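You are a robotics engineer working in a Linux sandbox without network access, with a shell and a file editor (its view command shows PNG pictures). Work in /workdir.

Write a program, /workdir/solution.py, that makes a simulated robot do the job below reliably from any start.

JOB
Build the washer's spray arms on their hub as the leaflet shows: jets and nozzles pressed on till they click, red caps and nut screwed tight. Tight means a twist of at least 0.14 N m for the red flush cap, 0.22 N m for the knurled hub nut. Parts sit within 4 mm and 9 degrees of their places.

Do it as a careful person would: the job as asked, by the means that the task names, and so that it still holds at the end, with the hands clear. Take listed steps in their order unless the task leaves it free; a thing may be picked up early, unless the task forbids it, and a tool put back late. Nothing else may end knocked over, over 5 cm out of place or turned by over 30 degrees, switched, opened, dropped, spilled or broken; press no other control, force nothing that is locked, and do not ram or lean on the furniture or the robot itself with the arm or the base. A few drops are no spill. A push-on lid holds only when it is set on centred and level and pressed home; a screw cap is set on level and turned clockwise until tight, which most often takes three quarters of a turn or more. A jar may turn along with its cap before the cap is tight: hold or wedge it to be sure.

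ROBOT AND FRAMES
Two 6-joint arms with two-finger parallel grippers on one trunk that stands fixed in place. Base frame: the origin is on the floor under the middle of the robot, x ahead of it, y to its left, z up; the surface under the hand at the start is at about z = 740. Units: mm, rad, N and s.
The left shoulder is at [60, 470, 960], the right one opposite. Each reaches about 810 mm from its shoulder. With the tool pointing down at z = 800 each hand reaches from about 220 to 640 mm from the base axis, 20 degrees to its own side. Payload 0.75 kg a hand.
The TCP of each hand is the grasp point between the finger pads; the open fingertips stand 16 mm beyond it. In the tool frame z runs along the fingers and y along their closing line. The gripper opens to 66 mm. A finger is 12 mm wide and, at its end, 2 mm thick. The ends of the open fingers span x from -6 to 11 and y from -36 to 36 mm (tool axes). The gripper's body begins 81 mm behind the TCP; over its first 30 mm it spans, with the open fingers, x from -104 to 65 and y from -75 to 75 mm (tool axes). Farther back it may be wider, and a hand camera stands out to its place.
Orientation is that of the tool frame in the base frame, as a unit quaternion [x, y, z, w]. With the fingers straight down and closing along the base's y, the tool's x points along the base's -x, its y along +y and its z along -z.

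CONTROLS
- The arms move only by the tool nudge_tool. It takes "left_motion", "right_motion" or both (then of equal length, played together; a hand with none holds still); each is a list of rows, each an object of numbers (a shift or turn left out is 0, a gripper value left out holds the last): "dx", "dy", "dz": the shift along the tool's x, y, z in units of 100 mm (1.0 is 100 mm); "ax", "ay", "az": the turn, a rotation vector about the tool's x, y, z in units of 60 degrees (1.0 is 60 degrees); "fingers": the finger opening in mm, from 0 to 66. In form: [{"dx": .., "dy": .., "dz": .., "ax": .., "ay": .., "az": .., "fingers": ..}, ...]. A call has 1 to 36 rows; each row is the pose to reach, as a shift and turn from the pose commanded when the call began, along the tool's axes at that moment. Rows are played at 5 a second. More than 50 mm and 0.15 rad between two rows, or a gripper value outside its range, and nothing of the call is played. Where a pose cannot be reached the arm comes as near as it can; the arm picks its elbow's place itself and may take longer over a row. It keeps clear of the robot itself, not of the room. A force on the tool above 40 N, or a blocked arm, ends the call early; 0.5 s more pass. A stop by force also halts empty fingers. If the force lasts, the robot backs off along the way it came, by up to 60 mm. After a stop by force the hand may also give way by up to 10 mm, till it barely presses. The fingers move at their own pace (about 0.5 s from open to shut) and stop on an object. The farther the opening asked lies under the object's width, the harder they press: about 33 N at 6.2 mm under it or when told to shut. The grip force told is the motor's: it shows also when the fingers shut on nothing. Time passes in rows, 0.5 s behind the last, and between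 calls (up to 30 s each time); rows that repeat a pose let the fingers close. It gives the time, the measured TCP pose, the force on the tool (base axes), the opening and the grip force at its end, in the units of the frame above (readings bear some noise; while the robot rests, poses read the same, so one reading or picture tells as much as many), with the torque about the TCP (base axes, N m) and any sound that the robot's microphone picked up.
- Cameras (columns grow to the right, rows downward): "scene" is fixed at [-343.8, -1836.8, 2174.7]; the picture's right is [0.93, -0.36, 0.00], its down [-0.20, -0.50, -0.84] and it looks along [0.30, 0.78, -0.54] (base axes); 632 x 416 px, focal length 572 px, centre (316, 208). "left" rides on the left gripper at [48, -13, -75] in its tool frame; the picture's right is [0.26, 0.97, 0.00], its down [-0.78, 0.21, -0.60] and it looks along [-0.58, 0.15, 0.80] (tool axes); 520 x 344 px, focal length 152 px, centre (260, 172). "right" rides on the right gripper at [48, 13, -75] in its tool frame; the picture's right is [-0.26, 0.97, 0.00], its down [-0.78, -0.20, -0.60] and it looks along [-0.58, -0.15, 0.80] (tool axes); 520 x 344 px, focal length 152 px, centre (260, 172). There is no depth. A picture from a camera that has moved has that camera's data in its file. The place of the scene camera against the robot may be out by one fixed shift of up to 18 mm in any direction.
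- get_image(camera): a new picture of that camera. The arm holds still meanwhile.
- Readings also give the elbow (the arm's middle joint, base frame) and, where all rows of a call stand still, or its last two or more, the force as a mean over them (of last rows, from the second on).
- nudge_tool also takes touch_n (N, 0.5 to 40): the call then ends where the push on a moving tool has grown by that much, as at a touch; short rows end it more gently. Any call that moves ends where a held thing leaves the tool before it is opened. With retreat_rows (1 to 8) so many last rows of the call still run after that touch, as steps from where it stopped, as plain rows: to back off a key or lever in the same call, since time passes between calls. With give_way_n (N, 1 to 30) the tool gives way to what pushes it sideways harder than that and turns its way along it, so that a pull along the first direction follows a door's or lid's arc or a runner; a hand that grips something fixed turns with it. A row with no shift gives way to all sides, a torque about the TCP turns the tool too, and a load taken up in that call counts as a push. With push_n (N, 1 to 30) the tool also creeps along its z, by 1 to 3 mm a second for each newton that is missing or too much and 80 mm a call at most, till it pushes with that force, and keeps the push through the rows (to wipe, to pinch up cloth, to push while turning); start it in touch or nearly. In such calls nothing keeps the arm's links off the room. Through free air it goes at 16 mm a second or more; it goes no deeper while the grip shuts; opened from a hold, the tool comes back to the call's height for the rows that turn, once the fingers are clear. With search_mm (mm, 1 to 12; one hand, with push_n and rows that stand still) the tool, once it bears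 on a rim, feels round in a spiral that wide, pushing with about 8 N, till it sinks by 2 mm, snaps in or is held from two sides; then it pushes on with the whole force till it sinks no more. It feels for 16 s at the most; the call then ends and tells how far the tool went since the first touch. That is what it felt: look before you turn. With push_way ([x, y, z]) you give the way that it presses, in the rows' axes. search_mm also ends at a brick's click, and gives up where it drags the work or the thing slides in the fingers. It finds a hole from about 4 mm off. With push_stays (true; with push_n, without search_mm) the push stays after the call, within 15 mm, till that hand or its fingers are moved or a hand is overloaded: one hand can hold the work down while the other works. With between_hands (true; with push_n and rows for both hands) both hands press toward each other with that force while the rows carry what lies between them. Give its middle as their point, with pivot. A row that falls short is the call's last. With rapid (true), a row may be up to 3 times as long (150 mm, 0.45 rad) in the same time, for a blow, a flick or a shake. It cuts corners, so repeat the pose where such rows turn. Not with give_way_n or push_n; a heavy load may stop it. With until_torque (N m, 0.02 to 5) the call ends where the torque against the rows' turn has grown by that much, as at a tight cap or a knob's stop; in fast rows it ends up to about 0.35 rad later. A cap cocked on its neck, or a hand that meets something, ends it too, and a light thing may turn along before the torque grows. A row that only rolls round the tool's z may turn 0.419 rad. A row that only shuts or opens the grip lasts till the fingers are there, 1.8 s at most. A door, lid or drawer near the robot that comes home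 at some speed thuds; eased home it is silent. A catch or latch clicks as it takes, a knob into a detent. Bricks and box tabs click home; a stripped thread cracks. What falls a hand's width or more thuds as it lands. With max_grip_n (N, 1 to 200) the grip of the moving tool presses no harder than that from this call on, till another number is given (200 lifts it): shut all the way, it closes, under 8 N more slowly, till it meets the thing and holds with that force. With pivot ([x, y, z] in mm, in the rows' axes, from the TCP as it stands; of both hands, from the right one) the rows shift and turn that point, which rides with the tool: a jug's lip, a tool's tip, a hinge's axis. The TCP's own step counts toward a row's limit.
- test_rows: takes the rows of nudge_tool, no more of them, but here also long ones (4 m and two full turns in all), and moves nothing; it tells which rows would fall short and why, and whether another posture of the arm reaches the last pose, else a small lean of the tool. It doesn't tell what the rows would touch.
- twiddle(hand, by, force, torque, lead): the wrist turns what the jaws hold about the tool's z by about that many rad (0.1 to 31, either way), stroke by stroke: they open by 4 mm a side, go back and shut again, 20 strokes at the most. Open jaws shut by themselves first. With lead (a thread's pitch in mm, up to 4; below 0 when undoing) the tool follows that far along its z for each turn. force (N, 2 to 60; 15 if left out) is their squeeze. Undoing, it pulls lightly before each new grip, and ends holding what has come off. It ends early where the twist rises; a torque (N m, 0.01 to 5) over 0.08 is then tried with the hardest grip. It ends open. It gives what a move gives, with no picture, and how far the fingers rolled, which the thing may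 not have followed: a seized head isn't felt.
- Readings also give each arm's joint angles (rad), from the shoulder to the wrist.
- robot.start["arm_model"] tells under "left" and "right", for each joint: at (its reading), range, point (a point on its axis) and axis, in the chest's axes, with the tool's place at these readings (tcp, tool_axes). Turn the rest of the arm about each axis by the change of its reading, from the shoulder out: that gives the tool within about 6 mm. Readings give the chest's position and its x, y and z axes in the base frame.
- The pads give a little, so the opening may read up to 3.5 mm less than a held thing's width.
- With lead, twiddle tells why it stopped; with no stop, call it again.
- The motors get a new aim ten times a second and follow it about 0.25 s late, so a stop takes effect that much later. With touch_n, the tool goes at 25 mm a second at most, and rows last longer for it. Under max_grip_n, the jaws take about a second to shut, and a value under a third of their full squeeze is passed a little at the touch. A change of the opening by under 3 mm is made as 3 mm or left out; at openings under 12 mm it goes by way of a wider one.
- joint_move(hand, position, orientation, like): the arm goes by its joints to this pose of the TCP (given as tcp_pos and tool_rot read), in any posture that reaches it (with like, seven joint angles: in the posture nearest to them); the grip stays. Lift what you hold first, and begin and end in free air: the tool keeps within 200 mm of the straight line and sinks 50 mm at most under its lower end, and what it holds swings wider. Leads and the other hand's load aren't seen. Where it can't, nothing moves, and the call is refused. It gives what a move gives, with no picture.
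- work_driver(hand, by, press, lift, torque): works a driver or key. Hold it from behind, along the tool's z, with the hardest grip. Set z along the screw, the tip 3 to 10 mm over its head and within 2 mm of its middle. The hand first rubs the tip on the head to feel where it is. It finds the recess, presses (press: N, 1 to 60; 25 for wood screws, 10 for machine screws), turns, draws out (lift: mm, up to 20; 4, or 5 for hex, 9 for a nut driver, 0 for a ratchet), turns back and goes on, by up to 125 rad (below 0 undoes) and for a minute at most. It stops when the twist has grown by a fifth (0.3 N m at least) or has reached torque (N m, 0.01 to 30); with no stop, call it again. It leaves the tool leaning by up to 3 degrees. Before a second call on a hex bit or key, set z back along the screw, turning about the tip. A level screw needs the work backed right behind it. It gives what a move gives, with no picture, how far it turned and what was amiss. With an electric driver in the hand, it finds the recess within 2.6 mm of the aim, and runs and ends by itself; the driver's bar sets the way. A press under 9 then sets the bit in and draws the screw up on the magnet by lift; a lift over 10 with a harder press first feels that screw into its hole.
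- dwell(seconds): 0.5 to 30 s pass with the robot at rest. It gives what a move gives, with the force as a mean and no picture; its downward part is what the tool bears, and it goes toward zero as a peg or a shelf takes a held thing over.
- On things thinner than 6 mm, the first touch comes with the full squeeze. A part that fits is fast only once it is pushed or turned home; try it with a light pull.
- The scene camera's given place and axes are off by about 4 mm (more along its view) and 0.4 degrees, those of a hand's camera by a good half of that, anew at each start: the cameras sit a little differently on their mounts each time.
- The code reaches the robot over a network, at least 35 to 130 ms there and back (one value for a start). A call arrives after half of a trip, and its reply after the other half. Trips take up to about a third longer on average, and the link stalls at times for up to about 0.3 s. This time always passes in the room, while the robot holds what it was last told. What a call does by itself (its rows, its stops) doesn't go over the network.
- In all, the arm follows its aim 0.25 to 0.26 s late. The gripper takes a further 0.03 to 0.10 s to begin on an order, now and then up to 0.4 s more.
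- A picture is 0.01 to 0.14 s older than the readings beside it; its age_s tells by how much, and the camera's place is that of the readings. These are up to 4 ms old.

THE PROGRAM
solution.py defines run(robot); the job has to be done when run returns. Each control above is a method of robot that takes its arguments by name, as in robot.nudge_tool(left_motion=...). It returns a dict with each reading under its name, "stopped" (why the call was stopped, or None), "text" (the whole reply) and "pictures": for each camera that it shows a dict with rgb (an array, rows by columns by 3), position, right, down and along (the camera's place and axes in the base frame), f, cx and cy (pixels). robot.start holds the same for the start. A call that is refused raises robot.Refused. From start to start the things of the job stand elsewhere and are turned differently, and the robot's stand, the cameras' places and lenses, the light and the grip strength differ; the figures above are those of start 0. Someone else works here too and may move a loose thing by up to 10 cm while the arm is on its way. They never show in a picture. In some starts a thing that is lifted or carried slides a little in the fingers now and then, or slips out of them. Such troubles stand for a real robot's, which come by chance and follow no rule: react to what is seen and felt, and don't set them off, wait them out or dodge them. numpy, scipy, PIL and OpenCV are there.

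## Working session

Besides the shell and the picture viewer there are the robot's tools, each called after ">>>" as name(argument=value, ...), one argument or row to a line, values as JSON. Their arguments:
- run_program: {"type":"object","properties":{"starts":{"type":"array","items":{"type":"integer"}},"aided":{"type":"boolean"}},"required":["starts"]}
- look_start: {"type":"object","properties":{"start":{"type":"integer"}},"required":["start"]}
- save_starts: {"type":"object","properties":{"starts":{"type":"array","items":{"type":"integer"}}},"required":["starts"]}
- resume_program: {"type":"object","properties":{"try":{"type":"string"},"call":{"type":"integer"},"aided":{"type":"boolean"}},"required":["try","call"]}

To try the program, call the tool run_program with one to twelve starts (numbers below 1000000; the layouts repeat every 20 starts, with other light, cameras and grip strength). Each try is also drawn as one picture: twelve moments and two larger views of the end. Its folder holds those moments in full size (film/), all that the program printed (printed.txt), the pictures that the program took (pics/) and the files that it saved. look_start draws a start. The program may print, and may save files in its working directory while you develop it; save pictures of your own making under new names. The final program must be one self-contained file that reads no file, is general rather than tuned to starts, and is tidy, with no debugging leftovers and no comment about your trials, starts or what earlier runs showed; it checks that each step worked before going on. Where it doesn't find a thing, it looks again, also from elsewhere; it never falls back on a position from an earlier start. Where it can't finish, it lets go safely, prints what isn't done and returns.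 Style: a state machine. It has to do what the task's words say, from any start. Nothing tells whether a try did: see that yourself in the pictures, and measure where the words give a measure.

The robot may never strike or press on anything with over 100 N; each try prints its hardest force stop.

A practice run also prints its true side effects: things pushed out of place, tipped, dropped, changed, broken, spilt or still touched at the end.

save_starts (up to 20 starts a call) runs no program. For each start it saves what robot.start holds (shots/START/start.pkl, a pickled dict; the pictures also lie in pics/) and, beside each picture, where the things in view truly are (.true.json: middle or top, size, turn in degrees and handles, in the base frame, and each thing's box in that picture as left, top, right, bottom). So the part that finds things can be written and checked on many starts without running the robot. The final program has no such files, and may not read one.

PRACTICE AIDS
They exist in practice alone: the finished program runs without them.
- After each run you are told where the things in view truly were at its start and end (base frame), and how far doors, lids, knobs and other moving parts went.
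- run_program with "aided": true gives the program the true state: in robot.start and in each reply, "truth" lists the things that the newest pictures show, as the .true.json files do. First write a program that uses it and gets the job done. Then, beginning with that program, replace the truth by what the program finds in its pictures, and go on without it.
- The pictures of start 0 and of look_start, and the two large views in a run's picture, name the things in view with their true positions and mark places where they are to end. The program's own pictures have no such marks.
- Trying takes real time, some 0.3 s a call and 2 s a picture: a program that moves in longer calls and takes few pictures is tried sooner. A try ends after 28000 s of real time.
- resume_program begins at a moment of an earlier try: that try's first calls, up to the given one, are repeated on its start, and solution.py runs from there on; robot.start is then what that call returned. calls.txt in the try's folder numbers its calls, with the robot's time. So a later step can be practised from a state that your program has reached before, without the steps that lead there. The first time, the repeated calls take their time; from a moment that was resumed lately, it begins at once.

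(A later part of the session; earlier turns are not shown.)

>>> run_program(
  starts=[3,4,7,8,11,12,13,14,16,17,18,19],
  aided=true,
)

```text
start 3: the program ran to its end; ended at 2187 s after 1278 calls; force stops 0; side effects: none; picture: runs/033_start3/film.png
truly, at the start (base frame, mm): grey wash arm middle [531.0, 257.0, 756.0], turned -6.0 degrees; black rinse arm middle [456.0, -233.0, 752.0], turned 178.0 degrees; green spacer middle [400.0, -137.0, 753.0], turned -148.0 degrees; white thrust ring middle [659.0, -65.0, 744.0], turned 34.0 degrees; white thrust ring middle [448.0, 141.0, 744.0], turned 172.0 degrees; blue jet middle [611.0, 113.0, 749.0], turned 3.0 degrees; blue jet middle [541.0, 112.0, 749.0], turned 164.0 degrees; blue jet middle [552.0, 54.0, 749.0], turned 141.0 degrees; blue jet middle [412.0, 371.0, 749.0], turned 19.0 degrees; red flush cap middle [609.0, 40.0, 748.0], turned -111.0 degrees; red flush cap middle [322.0, 263.0, 748.0], turned 34.0 degrees; yellow nozzle middle [455.0, -289.0, 748.0], turned -41.0 degrees; yellow nozzle middle [449.0, -334.0, 748.0], turned -159.0 degrees; yellow nozzle middle [641.0, -405.0, 748.0], turned -75.0 degrees; yellow nozzle middle [331.0, -397.0, 748.0], turned 35.0 degrees; yellow nozzle middle [526.0, -166.0, 748.0], turned 116.0 degrees
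truly, at the end (base frame, mm): grey wash arm middle [470.0, 0.0, 795.0], turned -90.0 degrees; black rinse arm middle [470.0, 0.0, 841.0], turned -180.0 degrees; green spacer middle [471.0, 0.0, 816.0], turned -98.0 degrees; white thrust ring middle [659.0, -65.0, 744.0], turned 34.0 degrees; blue jet middle [471.0, -95.0, 812.0], turned -158.0 degrees; red flush cap middle [471.0, -153.0, 811.0], turned 169.0 degrees; red flush cap middle [470.0, 153.0, 811.0], turned 34.0 degrees; yellow nozzle middle [347.0, -149.0, 748.0], turned -80.0 degrees; yellow nozzle middle [359.0, -412.0, 748.0], turned -78.0 degrees; yellow nozzle middle [526.0, -166.0, 748.0], turned 116.0 degrees; yellow nozzle middle [560.0, 0.0, 853.0], turned 133.0 degrees; knurled hub nut middle [573.0, -45.0, 748.0], turned 75.0 degrees; red clip middle [400.0, -615.0, 752.0], turned -90.0 degrees; blue stacking post middle [470.0, -620.0, 775.0], turned -90.0 degrees; green divider middle [465.0, -686.0, 776.0], turned 0.0 degrees; blue stacking post middle [540.0, -620.0, 775.0], turned -90.0 degrees
yellow nozzle: it did not click
yellow nozzle: it did not click
yellow nozzle: the yellow nozzle is not where it was
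yellow nozzle: it did not click
yellow nozzle: the right hand cannot reach [ 317. -401.  792.]
yellow nozzle: it did not click
yellow nozzle: it stood on the rim
yellow nozzle: it did not click
yellow nozzle: it did not click
yellow nozzle: it did not click
yellow nozzle: the yellow nozzle is not where it was
yellow nozzle: it did not click
yellow nozzle: the right hand cannot reach [ 315. -399.  834.]
yellow nozzle: it did not click
yellow nozzle: the fingers shut to 19 mm
yellow nozzle: the fingers shut to 19 mm
yellow nozzle: the fingers shut to 18 mm
yellow nozzle: the fingers shut to 18 mm
yellow nozzle: the fingers shut to 18 mm
yellow nozzle: the fingers shut to 18 mm
Not done: yellow nozzle, yellow nozzle, white ring, hub nut

start 4: the program ran to its end; ended at 1972 s after 1163 calls; force stops 0; side effects: none; picture: runs/033_start4/film.png
truly, at the start (base frame, mm): grey wash arm middle [470.0, 245.0, 756.0], turned 0.0 degrees; black rinse arm middle [480.0, -429.0, 752.0], turned -40.0 degrees; green spacer middle [478.0, -155.0, 753.0], turned 122.0 degrees; white thrust ring middle [358.0, -108.0, 744.0], turned -175.0 degrees; white thrust ring middle [277.0, 149.0, 744.0], turned 38.0 degrees; blue jet middle [367.0, 19.0, 749.0], turned -7.0 degrees; blue jet middle [423.0, 184.0, 749.0], turned -112.0 degrees; blue jet middle [473.0, 476.0, 749.0], turned -138.0 degrees; blue jet middle [359.0, -45.0, 749.0], turned 82.0 degrees; red flush cap middle [371.0, 402.0, 748.0], turned -99.0 degrees; red flush cap middle [628.0, 359.0, 748.0], turned -120.0 degrees; yellow nozzle middle [514.0, -233.0, 748.0], turned -41.0 degrees; yellow nozzle middle [624.0, 71.0, 748.0], turned -60.0 degrees; yellow nozzle middle [372.0, -239.0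, 748.0], turned -57.0 degrees; yellow nozzle middle [553.0, -264.0, 748.0], turned 104.0 degrees; yellow nozzle middle [636.0, -210.0, 748.0], turned -14.0 degrees
truly, at the end (base frame, mm): grey wash arm middle [470.0, 0.0, 795.0], turned -92.0 degrees; black rinse arm middle [470.0, 0.0, 841.0], turned 0.0 degrees; green spacer middle [470.0, 0.0, 816.0], turned 118.0 degrees; white thrust ring middle [469.0, 0.0, 849.0], turned -59.0 degrees; blue jet middle [467.0, -95.0, 812.0], turned -174.0 degrees; red flush cap middle [465.0, -153.0, 811.0], turned 168.0 degrees; yellow nozzle middle [380.0, 0.0, 853.0], turned 131.0 degrees; knurled hub nut middle [322.0, 358.0, 748.0], turned 153.0 degrees; red clip middle [400.0, -615.0, 752.0], turned -90.0 degrees; blue stacking post middle [470.0, -620.0, 775.0], turned -90.0 degrees; green divider middle [465.0, -686.0, 776.0], turned 0.0 degrees; blue stacking post middle [540.0, -620.0, 775.0], turned -90.0 degrees; divider stand middle [465.0, -740.0, 753.0], turned -90.0 degrees; blue tray middle [460.0, 770.0, 755.0], turned -90.0 degrees
hub nut: it has not caught the thread
hub nut: it has not caught the thread
hub nut: it has not caught the thread
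hub nut: it has not caught the thread
hub nut: it has not caught the thread
hub nut: it has not caught the thread
hub nut: it does not go on
hub nut: it does not go on
hub nut: it has not caught the thread
hub nut: it has not caught the thread
hub nut: it has not caught the thread
hub nut: it has not caught the thread
hub nut: it has not caught the thread
hub nut: it has not caught the thread
hub nut: it has not caught the thread
Not done: hub nut

start 7: the program ran to its end; ended at 1954 s after 1247 calls; force stops 0; side effects: none; picture: runs/033_start7/film.png
truly, at the start (base frame, mm): grey wash arm middle [458.0, 342.0, 756.0], turned 0.0 degrees; black rinse arm middle [613.0, -238.0, 752.0], turned 99.0 degrees; green spacer middle [501.0, -7.0, 753.0], turned 164.0 degrees; white thrust ring middle [564.0, 194.0, 744.0], turned 117.0 degrees; white thrust ring middle [595.0, 124.0, 744.0], turned -47.0 degrees; blue jet middle [463.0, 486.0, 749.0], turned 11.0 degrees; blue jet middle [382.0, 103.0, 749.0], turned -6.0 degrees; blue jet middle [368.0, 285.0, 749.0], turned -157.0 degrees; blue jet middle [417.0, 409.0, 749.0], turned 173.0 degrees; red flush cap middle [510.0, 483.0, 748.0], turned -138.0 degrees; red flush cap middle [630.0, 417.0, 748.0], turned 152.0 degrees; yellow nozzle middle [292.0, 194.0, 748.0], turned 131.0 degrees; yellow nozzle middle [341.0, -81.0, 748.0], turned 174.0 degrees; yellow nozzle middle [395.0, -114.0, 748.0], turned 102.0 degrees; yellow nozzle middle [399.0, -30.0, 748.0], turned 40.0 degrees; knurled hub nut middle [526.0, -166.0, 748.0], turned 20.0 degrees
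truly, at the end (base frame, mm): grey wash arm middle [470.0, 100.0, 795.0], turned -92.0 degrees; black rinse arm middle [470.0, 100.0, 841.0], turned 179.0 degrees; green spacer middle [470.0, 100.0, 816.0], turned 149.0 degrees; white thrust ring middle [471.0, 100.0, 849.0], turned 136.0 degrees; blue jet middle [468.0, 5.0, 812.0], turned 2.0 degrees; blue jet middle [469.0, 50.0, 812.0], turned -65.0 degrees; blue jet middle [472.0, 150.0, 812.0], turned 164.0 degrees; blue jet middle [473.0, 195.0, 812.0], turned 134.0 degrees; red flush cap middle [474.0, 253.0, 811.0], turned -165.0 degrees; red flush cap middle [466.0, -53.0, 811.0], turned 76.0 degrees; yellow nozzle middle [420.0, 100.0, 854.0], turned 102.0 degrees; yellow nozzle middle [560.0, 99.0, 853.0], turned -148.0 degrees; yellow nozzle middle [520.0, 99.0, 853.0], turned -24.0 degrees; yellow nozzle middle [600.0, 98.0, 853.0], turned 126.0 degrees; knurled hub nut middle [470.0, 100.0, 862.0], turned -55.0 degrees; red clip middle [400.0, -515.0, 752.0], turned -90.0 degrees
yellow nozzle: it stood on the rim
hub nut: it has not caught the thread
hub nut: it has not caught the thread
hub nut: it has not caught the thread
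hub nut: it has not caught the thread
hub nut: it has not caught the thread
hub nut: it has not caught the thread
The spray arms are built.

start 8: the program ran to its end; ended at 1999 s after 1282 calls; force stops 0; side effects: none; picture: runs/033_start8/film.png
truly, at the start (base frame, mm): grey wash arm middle [557.0, 400.0, 756.0], turned -5.0 degrees; black rinse arm middle [603.0, -274.0, 752.0], turned 1.0 degrees; green spacer middle [543.0, 83.0, 753.0], turned -147.0 degrees; white thrust ring middle [595.0, 0.0, 744.0], turned -29.0 degrees; white thrust ring middle [332.0, -15.0, 744.0], turned 179.0 degrees; blue jet middle [342.0, 41.0, 749.0], turned 138.0 degrees; blue jet middle [598.0, 174.0, 749.0], turned -131.0 degrees; blue jet middle [291.0, 102.0, 749.0], turned -169.0 degrees; blue jet middle [427.0, 296.0, 749.0], turned 50.0 degrees; red flush cap middle [458.0, 75.0, 748.0], turned 103.0 degrees; red flush cap middle [508.0, 145.0, 748.0], turned -5.0 degrees; yellow nozzle middle [455.0, -202.0, 748.0], turned 103.0 degrees; yellow nozzle middle [312.0, -368.0, 748.0], turned -107.0 degrees; yellow nozzle middle [328.0, -231.0, 748.0], turned -89.0 degrees; knurled hub nut middle [398.0, -188.0, 748.0], turned -101.0 degrees
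truly, at the end (base frame, mm): grey wash arm middle [470.0, -50.0, 795.0], turned -91.0 degrees; black rinse arm middle [470.0, -50.0, 841.0], turned -1.0 degrees; green spacer middle [470.0, -50.0, 816.0], turned 160.0 degrees; white thrust ring middle [470.0, -49.0, 774.0], turned 150.0 degrees; blue jet middle [469.0, -100.0, 812.0], turned 131.0 degrees; blue jet middle [468.0, -145.0, 812.0], turned -16.0 degrees; red flush cap middle [474.0, 103.0, 811.0], turned 105.0 degrees; red flush cap middle [467.0, -203.0, 811.0], turned -140.0 degrees; yellow nozzle middle [420.0, -49.0, 853.0], turned 130.0 degrees; knurled hub nut middle [470.0, -50.0, 862.0], turned -101.0 degrees; red clip middle [400.0, -665.0, 752.0], turned -90.0 degrees; blue stacking post middle [470.0, -670.0, 775.0], turned -90.0 degrees; green divider middle [465.0, -736.0, 776.0], turned 0.0 degrees; blue stacking post middle [540.0, -670.0, 775.0], turned -90.0 degrees; blue tray middle [460.0, 720.0, 755.0], turned -90.0 degrees; divider stand middle [465.0, -790.0, 753.0], turned -90.0 degrees
hub nut: it has not caught the thread
hub nut: it has not caught the thread
hub nut: it has not caught the thread
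hub nut: it has not caught the thread
hub nut: the right hand was stopped: stopped in row 1 (right hand): the held thing left the tool; the commanded pose is now the
The spray arms are built.

start 11: the program ran to its end; ended at 1556 s after 964 calls; force stops 0; side effects: none; picture: runs/033_start11/film.png
truly, at the start (base frame, mm): grey wash arm middle [500.0, 247.0, 756.0], turned 3.0 degrees; black rinse arm middle [453.0, -256.0, 752.0], turned 8.0 degrees; green spacer middle [314.0, 39.0, 753.0], turned 44.0 degrees; white thrust ring middle [350.0, 318.0, 744.0], turned 176.0 degrees; white thrust ring middle [504.0, 113.0, 744.0], turned -159.0 degrees; blue jet middle [569.0, 180.0, 749.0], turned 152.0 degrees; blue jet middle [609.0, 127.0, 749.0], turned 117.0 degrees; red flush cap middle [320.0, 422.0, 748.0], turned -43.0 degrees; red flush cap middle [543.0, 339.0, 748.0], turned 162.0 degrees; yellow nozzle middle [484.0, -141.0, 748.0], turned -41.0 degrees; yellow nozzle middle [424.0, -388.0, 748.0], turned 101.0 degrees; yellow nozzle middle [437.0, -189.0, 748.0], turned -2.0 degrees; yellow nozzle middle [726.0, -232.0, 748.0], turned -36.0 degrees; knurled hub nut middle [381.0, -103.0, 748.0], turned -19.0 degrees
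truly, at the end (base frame, mm): grey wash arm middle [470.0, 0.0, 795.0], turned -90.0 degrees; black rinse arm middle [470.0, 0.0, 841.0], turned -1.0 degrees; green spacer middle [470.0, 0.0, 816.0], turned 42.0 degrees; white thrust ring middle [350.0, 318.0, 744.0], turned 176.0 degrees; white thrust ring middle [470.0, 0.0, 774.0], turned -169.0 degrees; blue jet middle [469.0, -95.0, 812.0], turned 109.0 degrees; red flush cap middle [469.0, -153.0, 811.0], turned -121.0 degrees; yellow nozzle middle [420.0, 1.0, 854.0], turned -13.0 degrees; yellow nozzle middle [520.0, 0.0, 854.0], turned -132.0 degrees; yellow nozzle middle [600.0, -1.0, 854.0], turned 129.0 degrees; yellow nozzle middle [380.0, 1.0, 853.0], turned 2.0 degrees; knurled hub nut middle [381.0, -103.0, 748.0], turned -19.0 degrees; red clip middle [400.0, -615.0, 752.0], turned -90.0 degrees; blue stacking post middle [470.0, -620.0, 775.0], turned -90.0 degrees; green divider middle [465.0, -686.0, 776.0], turned 0.0 degrees; blue stacking post middle [540.0, -620.0, 775.0], turned -90.0 degrees
blue jet: the blue jet is not where it was
yellow nozzle: no hand can bring it to its place
yellow nozzle: no hand can bring it to its place
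yellow nozzle: no hand can bring it to its place
yellow nozzle: no hand can bring it to its place
yellow nozzle: no hand can bring it to its place
yellow nozzle: no hand can bring it to its place
yellow nozzle: no hand can bring it to its place
yellow nozzle: no hand can bring it to its place
yellow nozzle: no hand can bring it to its place
yellow nozzle: no hand can bring it to its place
yellow nozzle: no hand can bring it to its place
yellow nozzle: no hand can bring it to its place
yellow nozzle: no hand can bring it to its place
yellow nozzle: no hand can bring it to its place
yellow nozzle: no hand can bring it to its place
Not done: yellow nozzle, white ring, hub nut

start 12: the program ran to its end; ended at 2134 s after 1285 calls; force stops 0; side effects: none; picture: runs/033_start12/film.png
truly, at the start (base frame, mm): grey wash arm middle [453.0, 224.0, 756.0], turned -8.0 degrees; black rinse arm middle [470.0, -290.0, 752.0], turned 0.0 degrees; green spacer middle [646.0, -103.0, 753.0], turned -62.0 degrees; white thrust ring middle [455.0, -222.0, 744.0], turned -32.0 degrees; white thrust ring middle [314.0, -22.0, 744.0], turned -47.0 degrees; blue jet middle [423.0, 62.0, 749.0], turned 152.0 degrees; blue jet middle [289.0, 99.0, 749.0], turned 5.0 degrees; blue jet middle [574.0, 145.0, 749.0], turned -144.0 degrees; blue jet middle [372.0, -36.0, 749.0], turned -135.0 degrees; red flush cap middle [494.0, 78.0, 748.0], turned -115.0 degrees; red flush cap middle [440.0, 373.0, 748.0], turned -46.0 degrees; yellow nozzle middle [391.0, -363.0, 748.0], turned 120.0 degrees; yellow nozzle middle [501.0, -133.0, 748.0], turned 89.0 degrees; yellow nozzle middle [422.0, -420.0, 748.0], turned -149.0 degrees; yellow nozzle middle [559.0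, -75.0, 748.0], turned -141.0 degrees; yellow nozzle middle [299.0, -137.0, 748.0], turned 83.0 degrees
truly, at the end (base frame, mm): grey wash arm middle [470.0, -50.0, 795.0], turned -90.0 degrees; black rinse arm middle [470.0, -50.0, 841.0], turned 0.0 degrees; green spacer middle [470.0, -50.0, 816.0], turned -14.0 degrees; white thrust ring middle [471.0, -50.0, 849.0], turned -122.0 degrees; blue jet middle [470.0, -145.0, 812.0], turned -179.0 degrees; blue jet middle [470.0, 45.0, 812.0], turned 17.0 degrees; blue jet middle [470.0, 0.0, 812.0], turned -160.0 degrees; blue jet middle [470.0, -100.0, 812.0], turned -118.0 degrees; red flush cap middle [470.0, -203.0, 811.0], turned -106.0 degrees; red flush cap middle [470.0, 103.0, 811.0], turned -74.0 degrees; yellow nozzle middle [380.0, -50.0, 854.0], turned 143.0 degrees; yellow nozzle middle [340.0, -50.0, 854.0], turned 90.0 degrees; yellow nozzle middle [420.0, -50.0, 854.0], turned -104.0 degrees; yellow nozzle middle [560.0, -50.0, 854.0], turned 158.0 degrees; yellow nozzle middle [520.0, -50.0, 854.0], turned 25.0 degrees; yellow nozzle middle [600.0, -50.0, 854.0], turned -162.0 degrees
wash arm: it meets something above its seat
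wash arm: it meets something above its seat
red cap: it stood on the rim
hub nut: it has not caught the thread
hub nut: it has not caught the thread
hub nut: it has not caught the thread
hub nut: it has not caught the thread
hub nut: it has not caught the thread
hub nut: it has not caught the thread
hub nut: it has not caught the thread
hub nut: it has not caught the thread
hub nut: it has not caught the thread
hub nut: it does not go on
hub nut: it has not caught the thread
hub nut: it has not caught the thread
hub nut: it has not caught the thread
hub nut: it does not go on
hub nut: it has not caught the thread
hub nut: the right hand cannot reach [ 312. -455.  776.]
Not done: hub nut

start 13: the program ran to its end; ended at 1914 s after 1189 calls; force stops 0; side effects: none; picture: runs/033_start13/film.png
truly, at the start (base frame, mm): grey wash arm middle [449.0, 150.0, 756.0], turned -2.0 degrees; black rinse arm middle [393.0, -351.0, 752.0], turned -92.0 degrees; green spacer middle [562.0, -214.0, 753.0], turned -83.0 degrees; white thrust ring middle [283.0, 58.0, 744.0], turned 171.0 degrees; white thrust ring middle [359.0, -105.0, 744.0], turned -5.0 degrees; blue jet middle [495.0, 55.0, 749.0], turned 173.0 degrees; blue jet middle [588.0, 229.0, 749.0], turned -152.0 degrees; blue jet middle [541.0, 271.0, 749.0], turned 6.0 degrees; blue jet middle [448.0, 64.0, 749.0], turned -16.0 degrees; red flush cap middle [552.0, 355.0, 748.0], turned -154.0 degrees; red flush cap middle [389.0, 384.0, 748.0], turned 136.0 degrees; yellow nozzle middle [306.0, -409.0, 748.0], turned -16.0 degrees; yellow nozzle middle [509.0, -276.0, 748.0], turned -19.0 degrees; yellow nozzle middle [531.0, -321.0, 748.0], turned -106.0 degrees; knurled hub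 nut middle [584.0, -48.0, 748.0], turned 147.0 degrees
truly, at the end (base frame, mm): grey wash arm middle [470.0, -100.0, 795.0], turned -91.0 degrees; black rinse arm middle [470.0, -100.0, 841.0], turned 180.0 degrees; white thrust ring middle [470.0, -99.0, 849.0], turned -59.0 degrees; blue jet middle [469.0, -195.0, 812.0], turned -57.0 degrees; blue jet middle [470.0, -150.0, 812.0], turned 53.0 degrees; red flush cap middle [473.0, 53.0, 811.0], turned 173.0 degrees; red flush cap middle [468.0, -253.0, 811.0], turned 48.0 degrees; yellow nozzle middle [341.0, -100.0, 854.0], turned -90.0 degrees; knurled hub nut middle [423.0, -501.0, 748.0], turned 129.0 degrees; red clip middle [400.0, -715.0, 752.0], turned -90.0 degrees; blue tray middle [460.0, 670.0, 755.0], turned -90.0 degrees; blue stacking post middle [470.0, -720.0, 775.0], turned -90.0 degrees; blue stacking post middle [540.0, -720.0, 775.0], turned -90.0 degrees; green divider middle [465.0, -786.0, 776.0], turned 0.0 degrees; divider stand middle [465.0, -840.0, 753.0], turned -90.0 degrees
wash arm: the blue jet is not where it was
wash arm: it meets something above its seat
red cap: it stood on the rim
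hub nut: it has not caught the thread
hub nut: it has not caught the thread
hub nut: it has not caught the thread
hub nut: it has not caught the thread
hub nut: it has not caught the thread
hub nut: it has not caught the thread
hub nut: it has not caught the thread
hub nut: it has not caught the thread
hub nut: it has not caught the thread
hub nut: it has not caught the thread
hub nut: it has not caught the thread
hub nut: it has not caught the thread
hub nut: it has not caught the thread
hub nut: it has not caught the thread
hub nut: it has not caught the thread
Not done: hub nut

start 14: the program ran to its end; ended at 1925 s after 1203 calls; force stops 0; side effects: none; picture: runs/033_start14/film.png
truly, at the start (base frame, mm): grey wash arm middle [485.0, 249.0, 756.0], turned -1.0 degrees; black rinse arm middle [487.0, -233.0, 752.0], turned 10.0 degrees; green spacer middle [575.0, -1.0, 753.0], turned 55.0 degrees; white thrust ring middle [418.0, 177.0, 744.0], turned 90.0 degrees; white thrust ring middle [601.0, -137.0, 744.0], turned 93.0 degrees; blue jet middle [381.0, 350.0, 749.0], turned -33.0 degrees; blue jet middle [537.0, 134.0, 749.0], turned -2.0 degrees; blue jet middle [570.0, 320.0, 749.0], turned -11.0 degrees; red flush cap middle [335.0, 47.0, 748.0], turned 176.0 degrees; red flush cap middle [621.0, 337.0, 748.0], turned 153.0 degrees; yellow nozzle middle [298.0, -323.0, 748.0], turned 66.0 degrees; yellow nozzle middle [489.0, -363.0, 748.0], turned -18.0 degrees; yellow nozzle middle [531.0, -87.0, 748.0], turned 123.0 degrees; knurled hub nut middle [371.0, -89.0, 748.0], turned 44.0 degrees
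truly, at the end (base frame, mm): grey wash arm middle [470.0, 0.0, 795.0], turned -91.0 degrees; black rinse arm middle [470.0, 0.0, 841.0], turned 1.0 degrees; white thrust ring middle [470.0, 1.0, 849.0], turned 65.0 degrees; blue jet middle [469.0, -50.0, 812.0], turned 64.0 degrees; blue jet middle [472.0, 95.0, 812.0], turned -58.0 degrees; blue jet middle [469.0, -95.0, 812.0], turned 55.0 degrees; blue jet middle [471.0, 50.0, 812.0], turned -40.0 degrees; red flush cap middle [473.0, 153.0, 811.0], turned -169.0 degrees; red flush cap middle [467.0, -153.0, 811.0], turned 83.0 degrees; yellow nozzle middle [420.0, -1.0, 853.0], turned 30.0 degrees; yellow nozzle middle [600.0, 1.0, 853.0], turned 20.0 degrees; yellow nozzle middle [520.0, 0.0, 853.0], turned 43.0 degrees; yellow nozzle middle [560.0, 1.0, 854.0], turned 29.0 degrees; red clip middle [400.0, -615.0, 752.0], turned -90.0 degrees; blue stacking post middle [470.0, -620.0, 775.0], turned -90.0 degrees; green divider middle [465.0, -686.0, 776.0], turned 0.0 degrees
wash arm: it meets something above its seat
red cap: the red cap is not where it was
The spray arms are built.

start 16: the program ran to its end; ended at 2129 s after 1265 calls; force stops 0; side effects: none; picture: runs/033_start16/film.png
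truly, at the start (base frame, mm): grey wash arm middle [512.0, 200.0, 756.0], turned 1.0 degrees; black rinse arm middle [444.0, -225.0, 752.0], turned -7.0 degrees; green spacer middle [467.0, -339.0, 753.0], turned -111.0 degrees; white thrust ring middle [441.0, 118.0, 744.0], turned 132.0 degrees; white thrust ring middle [343.0, 290.0, 744.0], turned -8.0 degrees; blue jet middle [640.0, 427.0, 749.0], turned -133.0 degrees; blue jet middle [585.0, 92.0, 749.0], turned -1.0 degrees; blue jet middle [621.0, 272.0, 749.0], turned -107.0 degrees; blue jet middle [350.0, 105.0, 749.0], turned -43.0 degrees; red flush cap middle [290.0, 418.0, 748.0], turned 78.0 degrees; red flush cap middle [431.0, 284.0, 748.0], turned 127.0 degrees; yellow nozzle middle [312.0, -80.0, 748.0], turned 171.0 degrees; yellow nozzle middle [301.0, 29.0, 748.0], turned -53.0 degrees; yellow nozzle middle [287.0, -396.0, 748.0], turned -90.0 degrees; knurled hub nut middle [483.0, -421.0, 748.0], turned -26.0 degrees
truly, at the end (base frame, mm): grey wash arm middle [470.0, 1.0, 795.0], turned -91.0 degrees; black rinse arm middle [470.0, 1.0, 841.0], turned -1.0 degrees; green spacer middle [470.0, 0.0, 816.0], turned -18.0 degrees; white thrust ring middle [470.0, 0.0, 849.0], turned 34.0 degrees; blue jet middle [470.0, -49.0, 812.0], turned 150.0 degrees; blue jet middle [469.0, -94.0, 812.0], turned 12.0 degrees; blue jet middle [472.0, 96.0, 812.0], turned -131.0 degrees; blue jet middle [471.0, 51.0, 812.0], turned -35.0 degrees; red flush cap middle [468.0, -152.0, 811.0], turned -11.0 degrees; red flush cap middle [473.0, 153.0, 811.0], turned 115.0 degrees; yellow nozzle middle [600.0, -1.0, 854.0], turned -71.0 degrees; yellow nozzle middle [560.0, 0.0, 854.0], turned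 131.0 degrees; yellow nozzle middle [420.0, 1.0, 854.0], turned -41.0 degrees; knurled hub nut middle [324.0, -158.0, 748.0], turned 80.0 degrees; red clip middle [400.0, -615.0, 752.0], turned -90.0 degrees; blue stacking post middle [470.0, -620.0, 775.0], turned -90.0 degrees
wash arm: it is not seen sitting home
red cap: it stood on the rim
red cap: it stood on the rim
red cap: it stood on the rim
hub nut: it has not caught the thread
hub nut: it has not caught the thread
hub nut: it has not caught the thread
hub nut: it has not caught the thread
hub nut: it has not caught the thread
hub nut: it has not caught the thread
hub nut: it has not caught the thread
hub nut: it does not go on
hub nut: it does not go on
hub nut: it has not caught the thread
hub nut: it has not caught the thread
hub nut: it does not go on
hub nut: it does not go on
hub nut: it has not caught the thread
Not done: hub nut

start 17: the program ran to its end; ended at 2026 s after 1209 calls; force stops 0; side effects: none; picture: runs/033_start17/film.png
truly, at the start (base frame, mm): grey wash arm middle [506.0, 331.0, 756.0], turned 8.0 degrees; black rinse arm middle [431.0, -178.0, 752.0], turned 1.0 degrees; green spacer middle [369.0, 23.0, 753.0], turned 82.0 degrees; white thrust ring middle [601.0, 12.0, 744.0], turned -55.0 degrees; white thrust ring middle [489.0, -105.0, 744.0], turned -108.0 degrees; blue jet middle [443.0, 461.0, 749.0], turned 109.0 degrees; blue jet middle [406.0, 212.0, 749.0], turned -9.0 degrees; blue jet middle [541.0, 164.0, 749.0], turned 24.0 degrees; blue jet middle [587.0, 182.0, 749.0], turned 111.0 degrees; red flush cap middle [497.0, 244.0, 748.0], turned -27.0 degrees; red flush cap middle [316.0, 487.0, 748.0], turned 86.0 degrees;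 yellow nozzle middle [672.0, -247.0, 748.0], turned 59.0 degrees; yellow nozzle middle [529.0, -54.0, 748.0], turned 84.0 degrees; yellow nozzle middle [440.0, -294.0, 748.0], turned 2.0 degrees; yellow nozzle middle [504.0, -373.0, 748.0], turned -53.0 degrees; yellow nozzle middle [431.0, -401.0, 748.0], turned 54.0 degrees
truly, at the end (base frame, mm): grey wash arm middle [470.0, 50.0, 795.0], turned -90.0 degrees; black rinse arm middle [470.0, 50.0, 841.0], turned 179.0 degrees; blue jet middle [470.0, -45.0, 812.0], turned 85.0 degrees; red flush cap middle [470.0, -103.0, 811.0], turned 5.0 degrees; red flush cap middle [471.0, 203.0, 811.0], turned 47.0 degrees; knurled hub nut middle [324.0, 327.0, 748.0], turned -168.0 degrees; red clip middle [400.0, -565.0, 752.0], turned -90.0 degrees; blue stacking post middle [470.0, -570.0, 775.0], turned -90.0 degrees; green divider middle [465.0, -636.0, 776.0], turned 0.0 degrees; blue stacking post middle [540.0, -570.0, 775.0], turned -90.0 degrees; divider stand middle [465.0, -690.0, 753.0], turned -90.0 degrees; blue tray middle [460.0, 820.0, 755.0], turned -90.0 degrees
wash arm: it is not seen sitting home
yellow nozzle: it did not click
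yellow nozzle: it did not click
hub nut: it has not caught the thread
hub nut: it has not caught the thread
hub nut: it has not caught the thread
hub nut: it has not caught the thread
hub nut: it has not caught the thread
hub nut: it has not caught the thread
hub nut: it has not caught the thread
hub nut: it has not caught the thread
hub nut: it has not caught the thread
hub nut: it has not caught the thread
hub nut: it has not caught the thread
hub nut: it has not caught the thread
hub nut: it has not caught the thread
hub nut: it does not go on
hub nut: it does not go on
Not done: hub nut

start 18: the program ran to its end; ended at 2115 s after 1269 calls; force stops 0; side effects: none; picture: runs/033_start18/film.png
truly, at the start (base frame, mm): grey wash arm middle [548.0, 318.0, 756.0], turned -1.0 degrees; black rinse arm middle [580.0, -216.0, 752.0], turned 13.0 degrees; green spacer middle [387.0, -46.0, 753.0], turned -170.0 degrees; white thrust ring middle [711.0, 229.0, 744.0], turned -101.0 degrees; white thrust ring middle [368.0, 75.0, 744.0], turned -95.0 degrees; blue jet middle [653.0, 125.0, 749.0], turned 141.0 degrees; blue jet middle [367.0, 418.0, 749.0], turned 61.0 degrees; blue jet middle [741.0, 454.0, 749.0], turned -171.0 degrees; blue jet middle [545.0, 379.0, 749.0], turned -100.0 degrees; red flush cap middle [388.0, 233.0, 748.0], turned -22.0 degrees; red flush cap middle [450.0, 479.0, 748.0], turned 6.0 degrees; yellow nozzle middle [478.0, -52.0, 748.0], turned 62.0 degrees; yellow nozzle middle [347.0, -254.0, 748.0], turned 13.0 degrees; yellow nozzle middle [459.0, -119.0, 748.0], turned 143.0 degrees; knurled hub nut middle [454.0, 201.0, 748.0], turned 32.0 degrees
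truly, at the end (base frame, mm): grey wash arm middle [520.0, 50.0, 795.0], turned -92.0 degrees; black rinse arm middle [520.0, 50.0, 841.0], turned 178.0 degrees; green spacer middle [521.0, 50.0, 816.0], turned -169.0 degrees; white thrust ring middle [520.0, 51.0, 849.0], turned -92.0 degrees; blue jet middle [517.0, -45.0, 812.0], turned 124.0 degrees; red flush cap middle [516.0, -103.0, 811.0], turned -68.0 degrees; knurled hub nut middle [475.0, 452.0, 748.0], turned 88.0 degrees; red clip middle [450.0, -565.0, 752.0], turned -90.0 degrees; blue stacking post middle [520.0, -570.0, 775.0], turned -90.0 degrees; green divider middle [515.0, -636.0, 776.0], turned 0.0 degrees; blue stacking post middle [590.0, -570.0, 775.0], turned -90.0 degrees; divider stand middle [515.0, -690.0, 753.0], turned -90.0 degrees; blue tray middle [510.0, 820.0, 755.0], turned -90.0 degrees
blue jet: the blue jet is not where it was
blue jet: it is not seen sitting home
rinse arm: it does not go on
hub nut: it has not caught the thread
hub nut: it has not caught the thread
hub nut: it has not caught the thread
hub nut: it has not caught the thread
hub nut: it has not caught the thread
hub nut: it has not caught the thread
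hub nut: it does not go on
hub nut: it does not go on
hub nut: it does not go on
hub nut: it has not caught the thread
hub nut: it has not caught the thread
hub nut: it has not caught the thread
hub nut: it has not caught the thread
hub nut: it has not caught the thread
Not done: hub nut

start 19: the program ran to its end; ended at 1918 s after 1167 calls; force stops 0; side effects: none; picture: runs/033_start19/film.png
truly, at the start (base frame, mm): grey wash arm middle [447.0, 299.0, 756.0], turned 0.0 degrees; black rinse arm middle [470.0, -167.0, 752.0], turned -8.0 degrees; green spacer middle [466.0, 160.0, 753.0], turned -161.0 degrees; white thrust ring middle [556.0, -37.0, 744.0], turned 47.0 degrees; white thrust ring middle [590.0, 117.0, 744.0], turned 122.0 degrees; blue jet middle [435.0, 513.0, 749.0], turned 134.0 degrees; blue jet middle [289.0, 367.0, 749.0], turned -56.0 degrees; blue jet middle [451.0, 381.0, 749.0], turned 57.0 degrees; red flush cap middle [319.0, 240.0, 748.0], turned -96.0 degrees; red flush cap middle [275.0, 454.0, 748.0], turned -170.0 degrees; yellow nozzle middle [334.0, -298.0, 748.0], turned 68.0 degrees; yellow nozzle middle [272.0, -52.0, 748.0], turned -42.0 degrees; yellow nozzle middle [268.0, -242.0, 748.0], turned 53.0 degrees; yellow nozzle middle [352.0, -83.0, 748.0], turned -140.0 degrees; yellow nozzle middle [548.0, -249.0, 748.0], turned 84.0 degrees; yellow nozzle middle [344.0, -47.0, 748.0], turned -83.0 degrees
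truly, at the end (base frame, mm): grey wash arm middle [420.0, 50.0, 795.0], turned -91.0 degrees; black rinse arm middle [420.0, 50.0, 841.0], turned 180.0 degrees; green spacer middle [420.0, 50.0, 816.0], turned -41.0 degrees; white thrust ring middle [421.0, 50.0, 849.0], turned 17.0 degrees; blue jet middle [419.0, 0.0, 812.0], turned -1.0 degrees; blue jet middle [418.0, -45.0, 812.0], turned 119.0 degrees; red flush cap middle [424.0, 203.0, 811.0], turned -89.0 degrees; red flush cap middle [417.0, -103.0, 811.0], turned -123.0 degrees; knurled hub nut middle [373.0, 330.0, 748.0], turned 172.0 degrees; red clip middle [350.0, -565.0, 752.0], turned -90.0 degrees; blue stacking post middle [420.0, -570.0, 775.0], turned -90.0 degrees; green divider middle [415.0, -636.0, 776.0], turned 0.0 degrees; blue stacking post middle [490.0, -570.0, 775.0], turned -90.0 degrees; divider stand middle [415.0, -690.0, 753.0], turned -90.0 degrees; blue tray middle [410.0, 820.0, 755.0], turned -90.0 degrees
blue jet: the blue jet is not where it was
hub nut: it has not caught the thread
hub nut: it has not caught the thread
hub nut: it has not caught the thread
hub nut: it has not caught the thread
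hub nut: it has not caught the thread
hub nut: it has not caught the thread
hub nut: it has not caught the thread
hub nut: it does not go on
hub nut: it has not caught the thread
hub nut: it does not go on
hub nut: it does not go on
hub nut: it has not caught the thread
hub nut: it has not caught the thread
hub nut: it has not caught the thread
Not done: hub nut
```

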